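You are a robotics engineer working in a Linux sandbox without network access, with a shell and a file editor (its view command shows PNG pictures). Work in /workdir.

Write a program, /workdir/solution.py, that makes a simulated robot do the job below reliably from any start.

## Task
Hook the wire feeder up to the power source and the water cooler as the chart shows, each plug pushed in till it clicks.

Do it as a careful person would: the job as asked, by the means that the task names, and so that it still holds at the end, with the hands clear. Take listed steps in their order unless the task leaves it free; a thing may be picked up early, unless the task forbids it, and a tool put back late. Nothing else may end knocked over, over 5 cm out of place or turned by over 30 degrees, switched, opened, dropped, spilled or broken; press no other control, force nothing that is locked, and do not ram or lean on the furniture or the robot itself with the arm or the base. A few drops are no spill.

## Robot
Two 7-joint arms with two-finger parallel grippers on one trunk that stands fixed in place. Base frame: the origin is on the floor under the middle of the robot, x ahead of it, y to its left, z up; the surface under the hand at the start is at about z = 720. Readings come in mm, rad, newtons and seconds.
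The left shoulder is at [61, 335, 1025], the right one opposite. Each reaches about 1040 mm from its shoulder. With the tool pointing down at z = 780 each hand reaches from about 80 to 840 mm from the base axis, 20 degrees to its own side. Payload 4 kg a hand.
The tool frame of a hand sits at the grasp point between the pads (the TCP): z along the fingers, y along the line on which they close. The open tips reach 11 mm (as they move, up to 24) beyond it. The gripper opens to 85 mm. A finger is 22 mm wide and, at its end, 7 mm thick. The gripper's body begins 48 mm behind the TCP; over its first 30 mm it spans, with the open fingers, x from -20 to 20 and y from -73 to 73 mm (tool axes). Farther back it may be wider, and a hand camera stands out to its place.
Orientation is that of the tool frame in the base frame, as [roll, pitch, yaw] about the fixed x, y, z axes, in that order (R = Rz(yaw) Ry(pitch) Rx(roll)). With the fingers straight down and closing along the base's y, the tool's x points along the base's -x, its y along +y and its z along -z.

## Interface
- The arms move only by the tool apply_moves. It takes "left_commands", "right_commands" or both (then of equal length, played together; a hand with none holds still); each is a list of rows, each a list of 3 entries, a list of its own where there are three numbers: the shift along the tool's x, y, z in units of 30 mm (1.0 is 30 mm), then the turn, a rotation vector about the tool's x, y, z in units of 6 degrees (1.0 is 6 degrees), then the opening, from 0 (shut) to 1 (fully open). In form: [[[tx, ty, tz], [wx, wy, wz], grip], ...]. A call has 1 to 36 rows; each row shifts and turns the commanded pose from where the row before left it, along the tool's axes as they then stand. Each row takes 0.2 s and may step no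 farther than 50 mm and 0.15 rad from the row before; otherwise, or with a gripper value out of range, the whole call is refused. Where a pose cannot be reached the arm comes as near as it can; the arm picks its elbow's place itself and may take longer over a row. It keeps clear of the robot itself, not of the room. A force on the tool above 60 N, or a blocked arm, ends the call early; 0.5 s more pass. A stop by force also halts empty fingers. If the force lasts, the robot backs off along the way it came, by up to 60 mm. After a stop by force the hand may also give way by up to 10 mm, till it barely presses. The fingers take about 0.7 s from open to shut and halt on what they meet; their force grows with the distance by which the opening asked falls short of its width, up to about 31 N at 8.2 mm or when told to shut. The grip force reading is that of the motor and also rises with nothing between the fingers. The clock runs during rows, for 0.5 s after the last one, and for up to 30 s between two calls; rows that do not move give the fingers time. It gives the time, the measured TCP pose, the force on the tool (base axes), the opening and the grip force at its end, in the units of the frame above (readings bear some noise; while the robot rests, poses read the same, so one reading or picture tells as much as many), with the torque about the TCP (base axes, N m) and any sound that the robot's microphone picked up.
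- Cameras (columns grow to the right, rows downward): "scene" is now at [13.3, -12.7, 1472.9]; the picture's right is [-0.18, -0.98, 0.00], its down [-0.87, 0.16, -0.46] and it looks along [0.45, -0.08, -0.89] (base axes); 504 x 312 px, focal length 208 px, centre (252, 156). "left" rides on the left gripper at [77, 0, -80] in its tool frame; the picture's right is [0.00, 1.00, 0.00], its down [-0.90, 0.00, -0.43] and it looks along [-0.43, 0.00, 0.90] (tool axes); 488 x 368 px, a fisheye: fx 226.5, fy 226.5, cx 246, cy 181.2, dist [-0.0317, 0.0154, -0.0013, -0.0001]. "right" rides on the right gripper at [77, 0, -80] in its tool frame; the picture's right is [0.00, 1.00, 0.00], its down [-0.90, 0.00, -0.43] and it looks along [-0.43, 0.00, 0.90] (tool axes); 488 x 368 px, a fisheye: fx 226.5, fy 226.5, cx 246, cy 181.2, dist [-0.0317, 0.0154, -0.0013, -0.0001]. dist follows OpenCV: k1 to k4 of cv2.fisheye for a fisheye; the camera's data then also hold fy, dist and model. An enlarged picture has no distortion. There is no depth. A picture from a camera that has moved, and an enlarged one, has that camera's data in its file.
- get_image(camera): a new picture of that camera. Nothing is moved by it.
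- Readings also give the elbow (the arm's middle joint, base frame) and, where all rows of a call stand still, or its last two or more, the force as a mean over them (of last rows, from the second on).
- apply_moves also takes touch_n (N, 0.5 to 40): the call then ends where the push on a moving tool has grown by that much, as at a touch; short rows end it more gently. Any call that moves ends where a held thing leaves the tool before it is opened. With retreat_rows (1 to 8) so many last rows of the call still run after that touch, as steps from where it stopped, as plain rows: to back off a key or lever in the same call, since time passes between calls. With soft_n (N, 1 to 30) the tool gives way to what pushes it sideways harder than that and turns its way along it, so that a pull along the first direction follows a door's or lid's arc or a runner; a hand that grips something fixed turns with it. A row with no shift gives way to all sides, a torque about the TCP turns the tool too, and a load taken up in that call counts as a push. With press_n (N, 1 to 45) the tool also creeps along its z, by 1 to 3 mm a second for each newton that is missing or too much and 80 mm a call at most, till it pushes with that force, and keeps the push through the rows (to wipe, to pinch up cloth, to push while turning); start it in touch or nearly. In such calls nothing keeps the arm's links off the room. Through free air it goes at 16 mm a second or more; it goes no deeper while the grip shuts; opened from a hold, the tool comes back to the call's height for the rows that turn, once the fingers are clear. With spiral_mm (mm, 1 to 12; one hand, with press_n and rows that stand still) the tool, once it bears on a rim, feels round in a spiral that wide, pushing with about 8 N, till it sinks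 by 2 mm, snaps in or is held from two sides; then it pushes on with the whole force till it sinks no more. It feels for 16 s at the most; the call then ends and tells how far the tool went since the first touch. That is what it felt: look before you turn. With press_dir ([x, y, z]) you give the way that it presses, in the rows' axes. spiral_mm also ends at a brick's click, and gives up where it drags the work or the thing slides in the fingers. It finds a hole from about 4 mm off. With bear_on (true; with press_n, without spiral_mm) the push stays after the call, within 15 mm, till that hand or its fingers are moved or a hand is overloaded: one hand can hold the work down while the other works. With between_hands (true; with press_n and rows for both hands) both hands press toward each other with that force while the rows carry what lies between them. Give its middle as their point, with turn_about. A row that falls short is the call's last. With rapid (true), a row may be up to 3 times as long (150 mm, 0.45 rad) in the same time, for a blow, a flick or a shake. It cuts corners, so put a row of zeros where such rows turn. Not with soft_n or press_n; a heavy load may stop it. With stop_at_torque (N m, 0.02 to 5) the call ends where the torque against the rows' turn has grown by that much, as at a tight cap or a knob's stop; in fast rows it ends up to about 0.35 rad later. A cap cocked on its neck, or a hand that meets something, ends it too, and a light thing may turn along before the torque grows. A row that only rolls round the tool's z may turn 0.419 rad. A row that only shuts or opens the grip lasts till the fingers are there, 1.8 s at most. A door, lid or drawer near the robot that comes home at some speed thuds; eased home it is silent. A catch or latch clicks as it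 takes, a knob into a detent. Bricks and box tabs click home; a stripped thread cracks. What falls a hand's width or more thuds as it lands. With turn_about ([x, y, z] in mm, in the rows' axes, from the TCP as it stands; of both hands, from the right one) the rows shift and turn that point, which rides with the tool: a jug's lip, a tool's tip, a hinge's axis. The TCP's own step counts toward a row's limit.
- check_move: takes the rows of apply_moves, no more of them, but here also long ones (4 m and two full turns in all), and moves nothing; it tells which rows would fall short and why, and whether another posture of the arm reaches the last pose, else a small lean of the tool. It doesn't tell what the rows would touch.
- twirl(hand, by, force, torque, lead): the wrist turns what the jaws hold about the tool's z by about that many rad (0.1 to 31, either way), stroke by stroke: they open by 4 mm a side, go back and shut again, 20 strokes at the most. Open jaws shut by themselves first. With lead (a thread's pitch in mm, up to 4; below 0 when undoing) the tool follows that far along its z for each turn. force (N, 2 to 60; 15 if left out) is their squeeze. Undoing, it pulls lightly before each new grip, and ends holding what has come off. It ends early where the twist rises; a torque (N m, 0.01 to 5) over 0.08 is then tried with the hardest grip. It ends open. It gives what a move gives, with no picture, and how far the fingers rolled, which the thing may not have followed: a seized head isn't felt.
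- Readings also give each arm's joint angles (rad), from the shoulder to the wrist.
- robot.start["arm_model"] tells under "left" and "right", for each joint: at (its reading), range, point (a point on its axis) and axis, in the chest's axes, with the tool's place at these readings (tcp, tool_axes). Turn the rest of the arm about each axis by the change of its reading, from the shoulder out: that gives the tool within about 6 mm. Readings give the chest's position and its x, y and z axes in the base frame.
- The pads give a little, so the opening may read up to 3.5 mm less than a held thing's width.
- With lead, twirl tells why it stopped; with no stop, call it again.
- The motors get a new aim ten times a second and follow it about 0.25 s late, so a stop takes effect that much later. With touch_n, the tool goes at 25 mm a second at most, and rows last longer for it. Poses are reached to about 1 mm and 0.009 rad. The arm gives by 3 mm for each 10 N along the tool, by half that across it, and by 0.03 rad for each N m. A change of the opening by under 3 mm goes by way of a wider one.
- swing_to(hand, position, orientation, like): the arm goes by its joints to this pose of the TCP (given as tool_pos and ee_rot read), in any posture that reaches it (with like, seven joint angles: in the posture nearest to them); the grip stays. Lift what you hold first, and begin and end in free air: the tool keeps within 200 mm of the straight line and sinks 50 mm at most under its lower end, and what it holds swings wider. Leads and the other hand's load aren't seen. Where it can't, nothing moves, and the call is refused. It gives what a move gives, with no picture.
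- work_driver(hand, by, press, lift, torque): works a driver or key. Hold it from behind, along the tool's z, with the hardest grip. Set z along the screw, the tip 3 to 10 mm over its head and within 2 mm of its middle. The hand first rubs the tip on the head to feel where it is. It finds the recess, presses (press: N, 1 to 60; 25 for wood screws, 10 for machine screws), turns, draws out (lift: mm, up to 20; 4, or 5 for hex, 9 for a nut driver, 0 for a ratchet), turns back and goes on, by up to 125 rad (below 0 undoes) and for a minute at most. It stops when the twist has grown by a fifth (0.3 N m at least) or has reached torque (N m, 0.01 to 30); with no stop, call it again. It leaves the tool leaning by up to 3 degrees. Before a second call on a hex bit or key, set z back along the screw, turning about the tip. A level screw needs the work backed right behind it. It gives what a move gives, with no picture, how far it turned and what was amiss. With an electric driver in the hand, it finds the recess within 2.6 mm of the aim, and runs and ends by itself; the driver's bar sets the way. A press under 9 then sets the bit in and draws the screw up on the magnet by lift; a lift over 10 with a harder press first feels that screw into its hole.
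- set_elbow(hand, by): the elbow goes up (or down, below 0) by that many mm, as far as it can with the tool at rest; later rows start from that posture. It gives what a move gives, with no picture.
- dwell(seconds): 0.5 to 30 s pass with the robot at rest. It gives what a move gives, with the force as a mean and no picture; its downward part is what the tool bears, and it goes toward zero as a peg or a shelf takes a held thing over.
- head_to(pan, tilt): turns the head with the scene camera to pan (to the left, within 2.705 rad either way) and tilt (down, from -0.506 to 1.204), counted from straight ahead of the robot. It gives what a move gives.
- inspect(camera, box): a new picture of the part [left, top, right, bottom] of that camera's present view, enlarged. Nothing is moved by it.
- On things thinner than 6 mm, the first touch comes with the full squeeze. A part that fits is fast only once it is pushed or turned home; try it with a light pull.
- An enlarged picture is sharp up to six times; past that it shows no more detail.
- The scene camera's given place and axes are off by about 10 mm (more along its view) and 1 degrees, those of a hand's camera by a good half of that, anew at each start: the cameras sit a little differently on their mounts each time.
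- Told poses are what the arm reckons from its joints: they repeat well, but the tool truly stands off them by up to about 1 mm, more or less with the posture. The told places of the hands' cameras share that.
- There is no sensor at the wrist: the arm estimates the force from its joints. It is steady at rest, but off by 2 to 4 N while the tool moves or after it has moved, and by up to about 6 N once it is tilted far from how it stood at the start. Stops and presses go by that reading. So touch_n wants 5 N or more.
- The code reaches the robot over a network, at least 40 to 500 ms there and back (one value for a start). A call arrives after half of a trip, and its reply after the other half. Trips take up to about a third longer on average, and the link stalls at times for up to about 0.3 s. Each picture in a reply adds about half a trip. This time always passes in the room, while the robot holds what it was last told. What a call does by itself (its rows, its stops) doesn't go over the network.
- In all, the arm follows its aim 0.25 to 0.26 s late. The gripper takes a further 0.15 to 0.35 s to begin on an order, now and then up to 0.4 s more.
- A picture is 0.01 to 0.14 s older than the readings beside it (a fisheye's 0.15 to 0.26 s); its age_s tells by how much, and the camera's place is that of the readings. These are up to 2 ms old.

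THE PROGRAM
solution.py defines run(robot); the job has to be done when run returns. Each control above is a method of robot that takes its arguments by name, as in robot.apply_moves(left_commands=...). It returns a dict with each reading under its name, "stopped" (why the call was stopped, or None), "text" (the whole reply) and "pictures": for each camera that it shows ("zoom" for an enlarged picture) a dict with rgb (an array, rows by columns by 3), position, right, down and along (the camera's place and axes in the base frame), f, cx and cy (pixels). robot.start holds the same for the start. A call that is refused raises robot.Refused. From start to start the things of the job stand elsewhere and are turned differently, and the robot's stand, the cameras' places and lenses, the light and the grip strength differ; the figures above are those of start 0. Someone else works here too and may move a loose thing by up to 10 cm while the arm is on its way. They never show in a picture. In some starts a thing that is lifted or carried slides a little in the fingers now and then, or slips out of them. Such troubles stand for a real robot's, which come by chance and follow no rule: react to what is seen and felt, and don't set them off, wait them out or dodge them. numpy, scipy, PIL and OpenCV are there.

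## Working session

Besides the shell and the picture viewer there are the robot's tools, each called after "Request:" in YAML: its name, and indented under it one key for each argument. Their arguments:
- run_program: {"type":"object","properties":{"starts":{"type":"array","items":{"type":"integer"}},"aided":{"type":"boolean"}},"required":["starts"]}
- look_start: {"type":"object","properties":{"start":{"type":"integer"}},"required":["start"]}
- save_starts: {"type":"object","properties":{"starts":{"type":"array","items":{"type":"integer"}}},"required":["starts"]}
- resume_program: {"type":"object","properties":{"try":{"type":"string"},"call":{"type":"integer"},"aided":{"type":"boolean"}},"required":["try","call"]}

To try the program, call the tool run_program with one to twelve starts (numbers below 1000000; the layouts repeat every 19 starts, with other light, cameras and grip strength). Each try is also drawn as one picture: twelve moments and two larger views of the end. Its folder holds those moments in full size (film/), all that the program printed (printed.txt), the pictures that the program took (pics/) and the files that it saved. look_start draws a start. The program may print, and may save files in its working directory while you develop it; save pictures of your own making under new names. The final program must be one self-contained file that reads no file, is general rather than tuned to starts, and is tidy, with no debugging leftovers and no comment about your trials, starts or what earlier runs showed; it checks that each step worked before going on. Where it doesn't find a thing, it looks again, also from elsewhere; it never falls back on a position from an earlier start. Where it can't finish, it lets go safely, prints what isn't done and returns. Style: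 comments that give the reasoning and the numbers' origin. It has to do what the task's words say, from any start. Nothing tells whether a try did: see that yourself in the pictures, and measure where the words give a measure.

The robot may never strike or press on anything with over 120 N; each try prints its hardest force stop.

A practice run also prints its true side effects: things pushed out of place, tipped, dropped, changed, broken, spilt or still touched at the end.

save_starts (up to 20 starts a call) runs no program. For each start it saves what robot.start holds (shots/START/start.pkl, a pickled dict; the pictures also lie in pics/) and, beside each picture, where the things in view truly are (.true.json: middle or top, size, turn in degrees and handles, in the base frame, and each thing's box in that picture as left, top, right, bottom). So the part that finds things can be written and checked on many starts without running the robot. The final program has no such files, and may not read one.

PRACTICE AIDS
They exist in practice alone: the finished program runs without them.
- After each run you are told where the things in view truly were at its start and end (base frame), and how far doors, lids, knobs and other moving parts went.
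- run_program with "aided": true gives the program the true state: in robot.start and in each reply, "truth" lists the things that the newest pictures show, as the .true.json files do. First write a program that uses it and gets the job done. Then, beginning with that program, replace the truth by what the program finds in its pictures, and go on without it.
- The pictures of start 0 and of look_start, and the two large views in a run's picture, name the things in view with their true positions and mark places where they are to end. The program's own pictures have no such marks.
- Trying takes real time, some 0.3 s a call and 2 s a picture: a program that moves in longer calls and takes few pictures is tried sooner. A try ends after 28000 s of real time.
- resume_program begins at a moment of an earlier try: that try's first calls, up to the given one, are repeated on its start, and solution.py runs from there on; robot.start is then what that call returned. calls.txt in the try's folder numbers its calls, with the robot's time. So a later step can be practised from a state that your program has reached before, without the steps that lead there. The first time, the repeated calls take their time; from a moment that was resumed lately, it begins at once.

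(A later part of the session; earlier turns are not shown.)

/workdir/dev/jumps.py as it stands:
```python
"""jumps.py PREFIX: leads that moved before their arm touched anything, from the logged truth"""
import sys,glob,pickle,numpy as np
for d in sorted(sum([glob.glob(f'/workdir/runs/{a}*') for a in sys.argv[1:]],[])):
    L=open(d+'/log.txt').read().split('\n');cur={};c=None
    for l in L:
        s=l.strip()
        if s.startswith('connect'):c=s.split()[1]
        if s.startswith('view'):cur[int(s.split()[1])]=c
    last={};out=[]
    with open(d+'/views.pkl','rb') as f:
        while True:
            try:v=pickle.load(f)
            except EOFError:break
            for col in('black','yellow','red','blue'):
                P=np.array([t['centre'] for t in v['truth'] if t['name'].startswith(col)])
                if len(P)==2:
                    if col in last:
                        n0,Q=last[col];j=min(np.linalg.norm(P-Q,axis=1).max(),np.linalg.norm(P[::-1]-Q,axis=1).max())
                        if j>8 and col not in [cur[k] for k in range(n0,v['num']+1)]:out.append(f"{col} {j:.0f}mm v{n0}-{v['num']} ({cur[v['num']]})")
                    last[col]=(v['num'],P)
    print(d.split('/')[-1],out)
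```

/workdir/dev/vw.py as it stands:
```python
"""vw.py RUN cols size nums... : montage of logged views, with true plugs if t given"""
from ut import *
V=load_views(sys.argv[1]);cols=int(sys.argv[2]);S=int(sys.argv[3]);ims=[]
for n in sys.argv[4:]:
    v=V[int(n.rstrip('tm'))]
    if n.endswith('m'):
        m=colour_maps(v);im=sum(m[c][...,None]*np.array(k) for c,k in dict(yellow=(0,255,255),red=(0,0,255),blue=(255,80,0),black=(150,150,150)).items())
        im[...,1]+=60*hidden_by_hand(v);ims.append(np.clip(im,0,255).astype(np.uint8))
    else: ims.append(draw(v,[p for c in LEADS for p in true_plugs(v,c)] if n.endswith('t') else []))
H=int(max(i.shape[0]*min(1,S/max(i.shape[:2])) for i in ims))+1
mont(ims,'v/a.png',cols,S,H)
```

```bash
cd /workdir; cat > dev/lg.sh <<'E'
#!/bin/bash
# lg.sh RUN [from view] [to view] [width]
grep -v "   found" runs/$1/log.txt | awk -v a=${2:-0} -v b=${3:-9999} '/^      view/{v=$2;next} /^      mv/{next} v>=a&&v<=b{print v": "$0}' | grep -v "bench \|depth\|survey\|swung" | cut -c1-${4:-120}
E
chmod +x dev/lg.sh; dev/lg.sh 014_start52 0 9999 110 | grep -v " red \| blue \|'red'\|'blue'" | awk -F: '$1<75 || $1>150' | head -120
```

```text
24:    choose [('yellow', 'power', set()), ('yellow', 'wire ', set()), ('black', 'wire ', set()), ('black', 'p
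24: connect yellow wire feeder
25:    close yellow 0.93 1.0 [398.58  44.96 730.4 ] [-15.73  -0.12] ERR [ 0.6  0.1  0.4  0.3 -0.1]
25:    grasp [396.96  45.42 747.16] [-15.73   5.73   0.  ] 36.33 0.0 40
25: TROUBLE injected drop 22 26
25: TROUBLE the yellow plug is no longer in the fingers
28:    choose [('yellow', 'power', set()), ('yellow', 'wire ', set()), ('black', 'power', set()), ('black', 'w
28: connect yellow wire feeder
29:    close yellow 0.93 1.0 [492.13 130.34 730.13] [32.58  0.28] ERR [ 1.1 -0.3  0.1 -0.4  0.3]
29:    grasp [484.71 125.6  747.2 ] [32.58  6.01  0.  ] 36.33 0.77 40
30:    held yellow 0.89 [-2.25 -0.32  2.67] -0.76 ERR [-0.7 -0.2  2.8  0.3  0.1]
31:    held yellow 0.89 [ 0.41  0.07 -0.32] -0.15 ERR [-0.7  0.2  2.1 -0.2  0.1]
32:    gap wire feeder yellow 1.67 0.89 ERR [-0.7 -1.   3.  -0.  -1. ]
35:    choose [('yellow', 'power', set()), ('black', 'wire ', set()), ('black', 'power', set())]
35: connect yellow power source
35: TROUBLE injected stale [-41.25 -54.12   0.  ]
36:    close yellow 0.13 0.0011590972 [367.65 216.03 730.6 ] [56.35 -0.38] ERR [-64.2   8.1  -0.8   3.4  -0.4]
36: TROUBLE the yellow plug isn't where it was seen
39:    choose [('yellow', 'power', set()), ('black', 'power', set()), ('black', 'wire ', set())]
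39: connect yellow power source
40:    close yellow 0.93 1.0 [411.93 263.6  730.79] [53.18  0.22] ERR [ 0.  -2.4 -0.2  0.2  0.2]
40:    grasp [406.71 256.63 747.19] [53.18  5.95 -0.  ] 36.33 0.77 56
41:    held yellow 0.83 [-0.11 -0.39  2.3 ] -0.05 ERR [-0.2 -1.   2.  -0.2  0.2]
42:    gap power source yellow 0.64 0.88 ERR [-0.7 -0.7  2.1 -0.7 -0. ]
45: TROUBLE a black plug isn't seen
48:    cable grasp [499.23 447.   746.06] [79.1   5.73  0.  ] 24.0 3.42
51:    cable grasp [541.18  93.09 746.06] [-47.85   5.73   0.  ] 24.0 4.19
54: TROUBLE a black plug isn't seen
57:    choose [('black', 'wire ', set())]
57: connect black wire feeder
58:    close black 0.89 1.0 [561.42  45.92 731.42] [-50.1   -0.14] ERR [ 0.5 -1.1  0.4 -0.1 -0.1]
58:    grasp [556.35  44.22 750.82] [-50.1    5.73  14.32] 38.17 4.0 24
58: TROUBLE injected drop 7 23
58: TROUBLE the black plug is no longer in the fingers
61:    cable grasp [546.84  90.74 746.06] [-45.     5.73   0.  ] 24.0 3.42
64: TROUBLE a black plug isn't seen
67:    cable grasp [476.46 133.41 746.06] [-51.83   5.73   0.  ] 16.0 4.76
71:    grasp [485.16 -77.87 747.23] [2.97 5.82 0.  ] 34.48 0.0 40
71: TROUBLE injected drop 4 14
74: TROUBLE injected stale [-12.76  34.31   0.  ]
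151:    cable grasp [386.92 236.76 746.06] [80.92  5.73  0.  ] 24.0 3.42
154:    cable grasp [ 532.16 -208.11  746.06] [-15.69   5.73  -0.  ] 24.0 3.42
158:    grasp [ 527.69 -248.08  747.21] [-35.09   5.73   0.  ] 34.48 0.77 40
165:    grasp [519.74   2.19 747.22] [-3.49  5.77  0.  ] 34.48 0.0 32
165: TROUBLE injected slide 8 10
169:    grasp [537.53   3.11 748.35] [-5.47 16.05  0.  ] 34.48 3.54 29
175:    grasp [ 494.97 -303.59  747.22] [-12.42   5.75  -0.  ] 34.48 0.0 40
180:    cable grasp [389.56 236.24 746.06] [81.04  5.73 -0.  ] 24.0 3.42
183:    cable grasp [390.39 242.02 746.06] [76.72  5.73  0.  ] 24.0 3.42
186:    cable grasp [388.7  246.29 746.06] [79.18  5.73  0.  ] 24.0 3.42
189:    cable grasp [388.35 240.66 746.06] [73.95  5.73  0.  ] 24.0 3.42
192:    cable grasp [389.08 237.28 746.06] [78.69  5.73  0.  ] 24.0 3.42
195:    cable grasp [387.87 235.77 746.06] [76.16  5.73  0.  ] 24.0 3.42
198:    cable grasp [388.7  238.79 746.06] [79.18  5.73  0.  ] 24.0 3.42
201:    cable grasp [387.7  234.57 746.06] [71.57  5.73  0.  ] 24.0 3.42
204:    cable grasp [385.58 236.58 746.06] [75.61  5.73  0.  ] 24.0 3.42
207:    cable grasp [368.35 273.16 746.06] [73.95  5.73  0.  ] 24.0 3.42
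210:    cable grasp [386.87 254.02 746.06] [71.57  5.73  0.  ] 24.0 3.42
213:    cable grasp [385.31 240.79 746.06] [74.36  5.73  0.  ] 24.0 3.42
216:    choose [('black', 'power', set()), ('black', 'wire ', set())]
216: connect black wire feeder
217:    close black 0.91 1.0 [567.65 424.13 736.72] [ 79.63 -14.66] ERR [  2.4  -1.2   0.3 174.6  -0.7]
217:    grasp [562.92 420.58 751.83] [ 79.63  16.04 -14.32] 30.17 6.73 22
217: TROUBLE injected drop 15 36
217: TROUBLE the black plug is no longer in the fingers
220:    choose [('black', 'power', set()), ('black', 'wire ', set())]
220: connect black wire feeder
221:    close black 0.93 1.0 [546.25 357.85 751.25] [ 70.18 -12.27] ERR [  0.   -1.2   1.3 176.2   0.7]
221:    grasp [545.72 356.38 766.79] [70.18  5.73 -0.  ] 38.17 1.65 25
222:    held black 0.74 [-0.62 -0.43  0.74] -0.54 ERR [  -0.9   -0.1    2.2 -179.9   -0.7]
223:    gap wire feeder black 1.31 0.86 ERR [  -0.4   -0.9    2.1 -179.7   -0. ]
226:    choose [('black', 'power', set())]
226: connect black power source
227:    close black 0.92 1.0 [425.49 534.72 731.45] [75.76  0.16] ERR [   0.1   -1.5    0.4 -179.2    0.2]
227:    grasp [425.1  533.15 747.12] [75.76  5.89  0.  ] 38.17 0.0 56
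227: TROUBLE injected drop 21 25
227: TROUBLE the black plug is no longer in the fingers
230:    choose [('black', 'power', set())]
230: connect black power source
231:    close black 0.9 1.0 [580.43 461.4  731.74] [9.19 0.12] ERR [   1.3   -0.8   -0.3 -179.8   -0.9]
231:    grasp [571.95 460.03 747.25] [9.19 5.85 0.  ] 38.17 0.77 54
231: TROUBLE injected slide 9 14
231: TROUBLE the black plug is no longer in the fingers
234:    choose [('black', 'power', set())]
234: connect black power source
235:    close black 0.9 1.0 [580.02 457.28 731.8 ] [7.2  0.02] ERR [   0.9   -0.8   -0.2 -179.8   -1. ]
235:    grasp [578.46 457.09 747.34] [7.2  5.75 0.  ] 30.17 1.33 56
235: TROUBLE injected drop 13 14
235: TROUBLE the black plug is no longer in the fingers
238: TROUBLE neither the black plug nor its cable can be gripped
```

```bash
cd /workdir; python3 dev/vw.py 014_start52 4 400 44 47 50 53 60 63 66 179 182 212 215 237; dev/lg.sh 014_start52 66 152 100 | grep "black\|cable" | head -20
```

```text
67:    cable grasp [476.46 133.41 746.06] [-51.83   5.73   0.  ] 16.0 4.76
82:    cable grasp [446.83 -75.71 746.06] [0.   5.73 0.  ] 24.0 3.42
103:    cable grasp [ 527.62 -211.31  746.06] [-17.09   5.73   0.  ] 24.0 3.42
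118:    cable grasp [400.39 282.66 746.06] [82.51  5.73  0.  ] 24.0 3.42
121:    cable grasp [383.35 257.9  746.06] [72.23  5.73 -0.  ] 24.0 3.42
124:    cable grasp [371.64 280.77 746.06] [76.72  5.73  0.  ] 24.0 3.42
127:    cable grasp [384.46 260.38 746.06] [74.    5.73  0.  ] 24.0 3.42
130:    cable grasp [387.02 250.13 746.06] [78.47  5.73  0.  ] 24.0 3.42
133:    cable grasp [388.88 242.82 746.06] [80.78  5.73  0.  ] 24.0 3.42
136:    cable grasp [386.62 248.66 746.06] [79.72  5.73  0.  ] 24.0 3.42
139:    cable grasp [390.06 238.81 746.06] [80.02  5.73 -0.  ] 24.0 3.42
142:    cable grasp [384.73 237.02 746.06] [77.27  5.73  0.  ] 24.0 3.42
145:    cable grasp [389.53 236.69 746.06] [78.69  5.73  0.  ] 24.0 3.42
148:    cable grasp [386.4  238.88 746.06] [78.47  5.73  0.  ] 24.0 3.42
151:    cable grasp [386.92 236.76 746.06] [80.92  5.73  0.  ] 24.0 3.42
```

View /workdir/v/a.png

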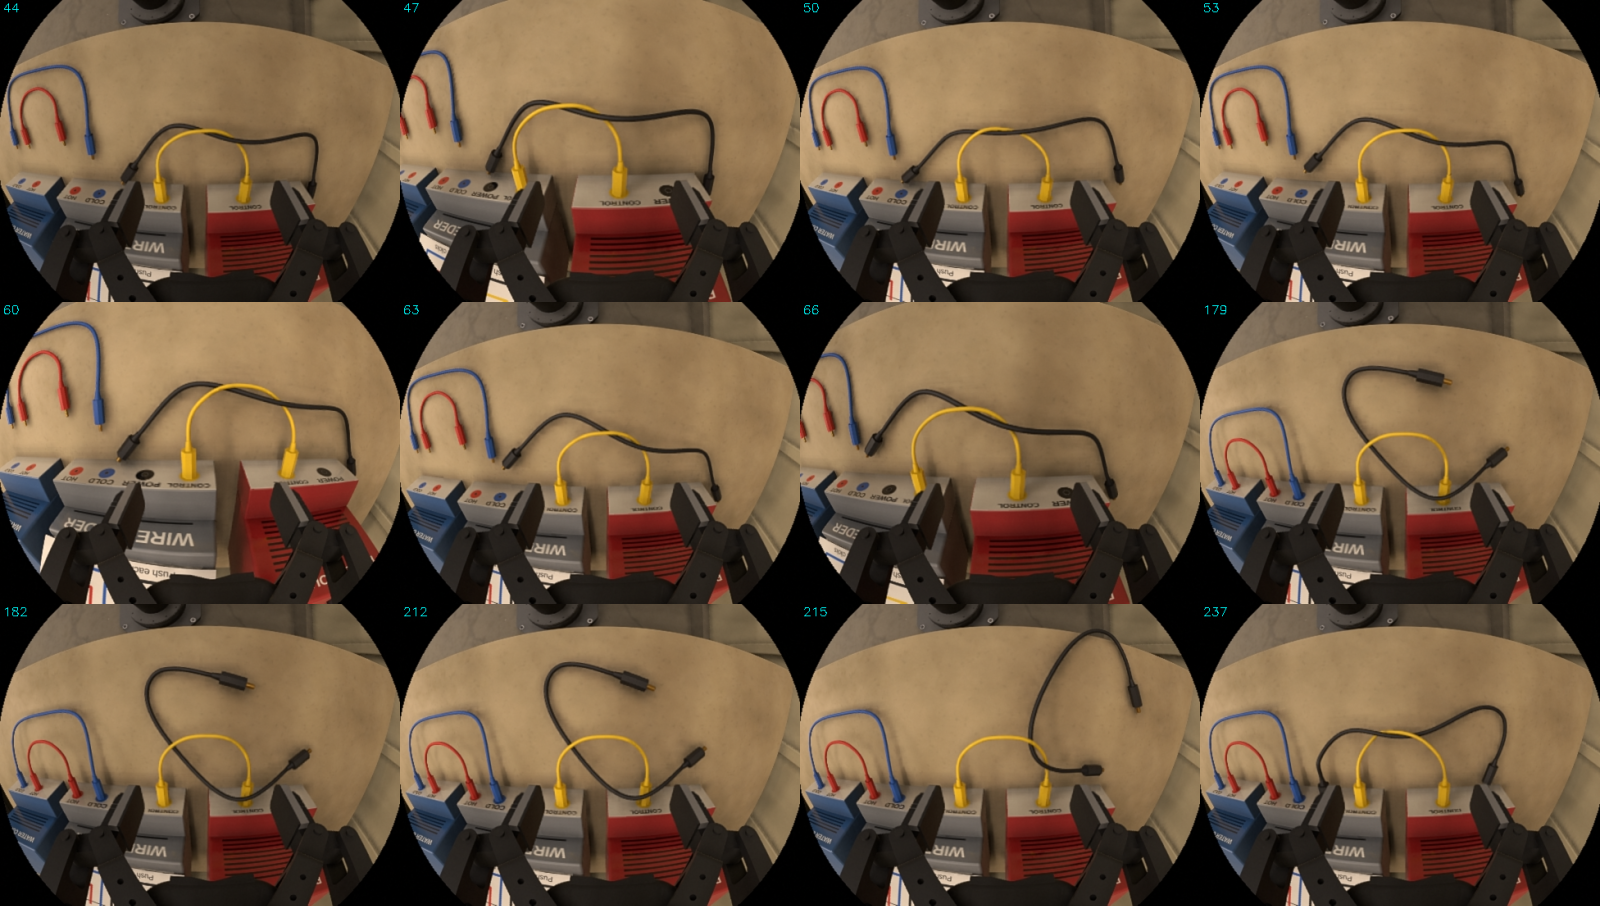

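```bash
cd /workdir; dev/lg.sh 014_start45 0 9999 125 | grep -v "choose\|held\| gap" | awk '/met something/&&!f{f=1;for(i=n-3;i<n;i++)print b[i]} {b[n++]=$0} f' | head -48; echo; dev/lg.sh 014_start44 0 9999 125 | tail -22
```

```text
73: connect red wire feeder
74:    close red 0.95 1.0 [ 679.   -141.24  729.73] [-22.37  -0.22] ERR [-0.8 -0.6 -0.3 -0.4 -0.2]
74:    grasp [ 668.58 -142.7   750.48] [-22.37   5.73  14.32] 34.48 20.24 26
74: TROUBLE the fingers met something 4 mm short of the grip
77: connect red wire feeder
78:    close red 0.95 1.0 [ 685.2  -137.65  729.93] [-19.7   -0.47] ERR [-0.5 -0.9 -0.1  0.3 -0.5]
78:    grasp [ 670.2  -137.85  750.48] [-19.7    5.73  14.32] 34.48 20.14 22
78: TROUBLE the fingers met something 3 mm short of the grip
81: connect red wire feeder
82:    close red 0.95 1.0 [ 685.17 -137.8   729.55] [-19.83   0.12] ERR [-0.5 -1.  -0.4  0.2  0.1]
82:    grasp [ 674.74 -139.76  750.49] [-19.83   5.85  14.32] 26.48 21.6 22
82: TROUBLE the fingers met something 4 mm short of the grip
85:    cable grasp [ 641.7  -123.48  746.06] [-11.47   5.73   0.  ] 24.0 3.42
88: connect red wire feeder
89:    close red 0.94 1.0 [583.49 -60.54 729.7 ] [49.99  0.05] ERR [-2.1  0.2 -0.3  1.   0. ]
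89:    grasp [582.35 -61.9  747.22] [49.99  5.78  0.  ] 34.48 1.59 40
94:    cable grasp [625.5  -58.07 746.06] [-39.62   5.73   0.  ] 24.0 3.42
97: connect blue wire feeder
98:    close blue 0.93 1.0 [ 611.67 -123.21  729.42] [-25.01  -0.16] ERR [-0.7 -1.7  0.4 -0.  -0.2]
98: TROUBLE the blue plug isn't where it was seen
101:    cable grasp [ 488.35 -320.26  746.06] [14.09  5.73 -0.  ] 24.0 3.42
104: connect blue wire feeder
104: TROUBLE injected stale [ 2.65 65.01  0.  ]
105:    close blue 0.0 0.0 [610.49 -56.12 729.49] [-50.25  -0.11] ERR [-48.8  41.2   0.4  -1.3  -0.1]
105: TROUBLE the blue plug isn't where it was seen
108: connect blue wire feeder
108: TROUBLE injected stale [-51.73  -9.04   0.  ]
109:    close blue 0.0 0.0 [ 556.18 -130.45  729.51] [-49.93  -0.05] ERR [-26.6 -47.9   0.5  -0.9  -0.1]
109: TROUBLE the blue plug isn't where it was seen
112: connect blue wire feeder
113:    close blue 0.84 1.0 [ 609.15 -121.68  729.43] [-49.49   0.07] ERR [ 0.7 -1.7  0.4 -0.5  0.1]
113:    grasp [ 597.8  -108.4   748.35] [-49.49  16.11   0.  ] 34.48 6.53 6
113: TROUBLE the right hand was stopped on its way: stopped in row 18 (right hand): the force on the tool changed by as much 
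116:    cable grasp [558.58 -34.06 746.06] [-43.07   5.73   0.  ] 24.0 3.42
119: connect blue wire feeder
120:    close blue 0.95 1.0 [ 543.9  -116.47  729.49] [-25.37  -0.13] ERR [-0.4 -1.8  0.5 -0.4 -0.1]
120:    grasp [ 548.62 -118.71  747.21] [-25.37   5.73  -0.  ] 34.48 0.77 40
125: connect blue water cooler
126:    close blue 0.95 1.0 [ 551.19 -292.87  729.45] [-0.5  -0.09] ERR [-1.8 -1.9  0.4 -0.5 -0.1]
126:    grasp [ 549.41 -292.86  747.21] [-0.5   5.73  0.  ] 34.48 0.0 40

138: TROUBLE there's no room to grip the blue plug
141:    cable grasp [ 388.61 -240.27  746.06] [ 7.63  5.73 -0.  ] 24.0 3.42
144:    choose [('blue', 'water', set()), ('blue', 'wire ', set())]
144: connect blue wire feeder
145:    close blue 0.95 1.0 [537.01 -31.16 729.44] [-32.09  -0.05] ERR [ 1.5 -0.4  0.4 -0.1 -0.1]
145:    grasp [529.57 -26.5  747.21] [-32.09   5.73  -0.  ] 34.48 0.77 24
146:    held blue 0.88 [-0.71 -0.72  0.26] 0.11 ERR [ 0.4 -1.   0.1  0.3  0.5]
147:    gap wire feeder blue -0.08 0.89 ERR [ 1.  -0.6  0.1 -0.1  0. ]
150:    choose [('blue', 'water', set())]
150: connect blue water cooler
151:    close blue 0.95 1.0 [ 439.97 -248.98  729.32] [2.03 0.  ] ERR [ 0.9 -1.   0.3  0.   0. ]
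151:    grasp [ 438.17 -249.04  747.21] [ 2.03  5.73 -0.  ] 34.48 0.0 40
152:    held blue 0.91 [-0.82 -0.82  0.12] 0.14 ERR [ 1.  -0.9  0.2 -0.2 -0.1]
153:    gap water cooler blue 0.63 0.91 ERR [ 0.7 -0.9  0.1  0.1 -1. ]
154:    gap wire feeder blue -0.17 0.89 ERR [ 1.  -0.8  0.1  0.1  0. ]
155:    gap wire feeder red 0.35 0.91 ERR [ 0.7 -1.   0.1 -0.5  0. ]
156:    gap water cooler red -0.21 0.91 ERR [ 1.4 -1.   0.1 -0.  -0. ]
157:    gap water cooler blue 0.64 0.91 ERR [ 0.7 -1.   0.1  0.1 -1. ]
158:    gap wire feeder black -0.09 0.84 ERR [ 1.   0.8  0.1 -0.   0. ]
159:    gap wire feeder yellow -0.2 0.91 ERR [1.1 0.5 0.1 0.1 0. ]
160:    gap power source yellow -0.25 0.85 ERR [ 1.   0.5 -0.9 -0.1  1. ]
161:    gap power source black -0.37 0.86 ERR [ 1.2  0.2  0.1 -0.1  0. ]
```

```bash
cd /workdir; dev/lg.sh 014_start44 128 138 125; dev/lg.sh 014_start45 66 73 160;  python3 dev/vw.py 014_start45 4 400 68 72 74 92 96 98 111 115; cp v/a.png v/b.png; python3 dev/vw.py 014_start44 4 400 132 133 134 137
```

```text
128:    cable grasp [ 442.23 -287.42  746.06] [14.09  5.73  0.  ] 24.0 3.42
131:    choose [('blue', 'wire ', set()), ('blue', 'water', set())]
131: connect blue wire feeder
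132:    close blue 0.95 1.0 [543.07 -37.45 729.66] [-23.82  -0.02] ERR [ 1.2  0.   0.7  0.2 -0. ]
132:    grasp [541.46 -36.74 747.21] [-23.82   5.73   0.  ] 34.48 0.0 28
132: TROUBLE injected slide 9 12
132: TROUBLE the blue plug is no longer in the fingers
135:    choose [('blue', 'water', set()), ('blue', 'wire ', set())]
135: connect blue wire feeder
135: TROUBLE injected stale [72.4   8.93  0.  ]
135: TROUBLE there's no room to grip the blue plug
138:    choose [('blue', 'wire ', set()), ('blue', 'water', set())]
138: connect blue wire feeder
138: TROUBLE injected stale [ 23.15 -55.84   0.  ]
138: TROUBLE there's no room to grip the blue plug
67:    choose [('red', 'wire ', {'blue'}), ('red', 'water', set()), ('blue', 'wire ', set()), ('blue', 'water', set())]
67: connect red water cooler
68:    close red 0.95 0.9999158 [ 529.34 -260.25  729.66] [-46.8   -0.02] ERR [ 0.5 -1.3  0.7  0.2 -0. ]
68:    grasp [ 523.34 -253.87  747.21] [-46.8    5.73   0.  ] 26.48 2.1 40
69:    held red 0.85 [-1.46 -0.92 -0.48] -0.21 ERR [-1.  -0.6  0.6 -0.3 -0.2]
70:    gap water cooler red -0.22 0.91 ERR [-1.6 -0.8 -0.   0.1  0. ]
73:    choose [('red', 'wire ', {'blue'}), ('blue', 'water', set()), ('blue', 'wire ', set())]
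73: connect red wire feeder
```

View /workdir/v/b.png

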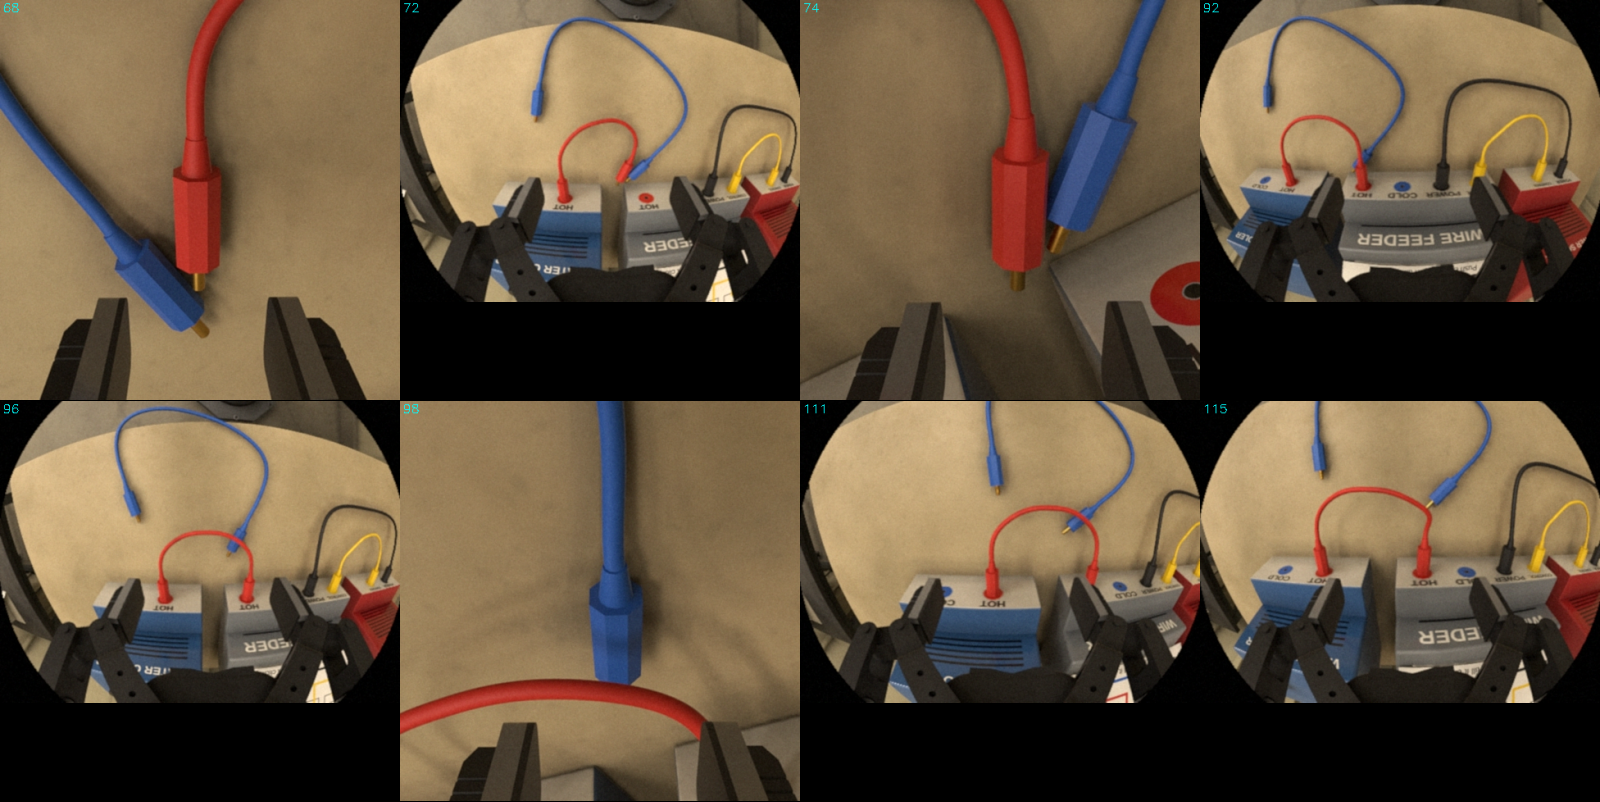

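```bash
cd /workdir; python3 dev/jumps.py 014_start45; dev/lg.sh 014_start45 0 66 135 | grep -v "held\| gap\|close"
```

```text
014_start45 ['blue 46mm v45-46 (black)', 'blue 23mm v49-50 (black)', 'blue 12mm v50-51 (black)', 'blue 58mm v51-52 (black)', 'red 61mm v61-62 (black)', 'blue 47mm v64-65 (black)', 'blue 73mm v94-95 (red)']
24:    choose [('yellow', 'power', set()), ('yellow', 'wire ', set()), ('black', 'power', set()), ('black', 'wire ', set())]
24: connect yellow wire feeder
25:    grasp [650.26  41.57 747.16] [24.44  5.75  0.  ] 36.33 0.0 40
25: TROUBLE injected slide 4 13
25: TROUBLE the yellow plug is no longer in the fingers
28:    choose [('yellow', 'power', set()), ('yellow', 'wire ', set()), ('black', 'power', set()), ('black', 'wire ', {'yellow'})]
28: connect yellow wire feeder
29:    grasp [641.    39.06 747.17] [25.65  5.76  0.  ] 36.33 0.77 56
34:    choose [('yellow', 'power', set()), ('black', 'wire ', set()), ('black', 'power', set())]
34: connect yellow power source
35:    grasp [635.49 253.21 747.16] [ 7.72  5.73 -0.  ] 36.33 0.0 40
35: TROUBLE injected slide 7 9
35: TROUBLE the yellow plug is no longer in the fingers
38:    choose [('yellow', 'power', set()), ('black', 'power', set()), ('black', 'wire ', set())]
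38: connect yellow power source
39:    grasp [666.9  266.79 747.16] [ 7.59  5.73 -0.  ] 36.33 0.77 56
44:    choose [('black', 'wire ', set()), ('black', 'power', set())]
44: connect black wire feeder
44: TROUBLE injected stale [  0.13 -10.55   0.  ]
45:    grasp [556.92  13.6  747.11] [-14.89   5.85   0.  ] 38.17 0.0 56
45: TROUBLE injected slide 14 17
45: TROUBLE the black plug is no longer in the fingers
48:    choose [('black', 'wire ', set()), ('black', 'power', set())]
48: connect black wire feeder
48: TROUBLE injected stale [-14.6   -3.99   0.  ]
49:    grasp [599.8   35.69 748.55] [ 3.92 25.78 -0.  ] 38.17 4.25 55
55:    choose [('black', 'power', set())]
55: connect black power source
56:    grasp [579.46 328.07 747.13] [5.77 5.96 0.  ] 38.17 0.0 44
61:    cable grasp [ 658.06 -101.43  746.06] [-25.77   5.73   0.  ] 24.0 3.42
64:    cable grasp [572.83  22.03 746.06] [34.01  5.73  0.  ] 24.0 4.19
```

```bash
cd /workdir; python3 dev/vw.py 014_start45 4 400 22 44 45 47 49 50 54 60 63 66
```

```text
(no output)
```

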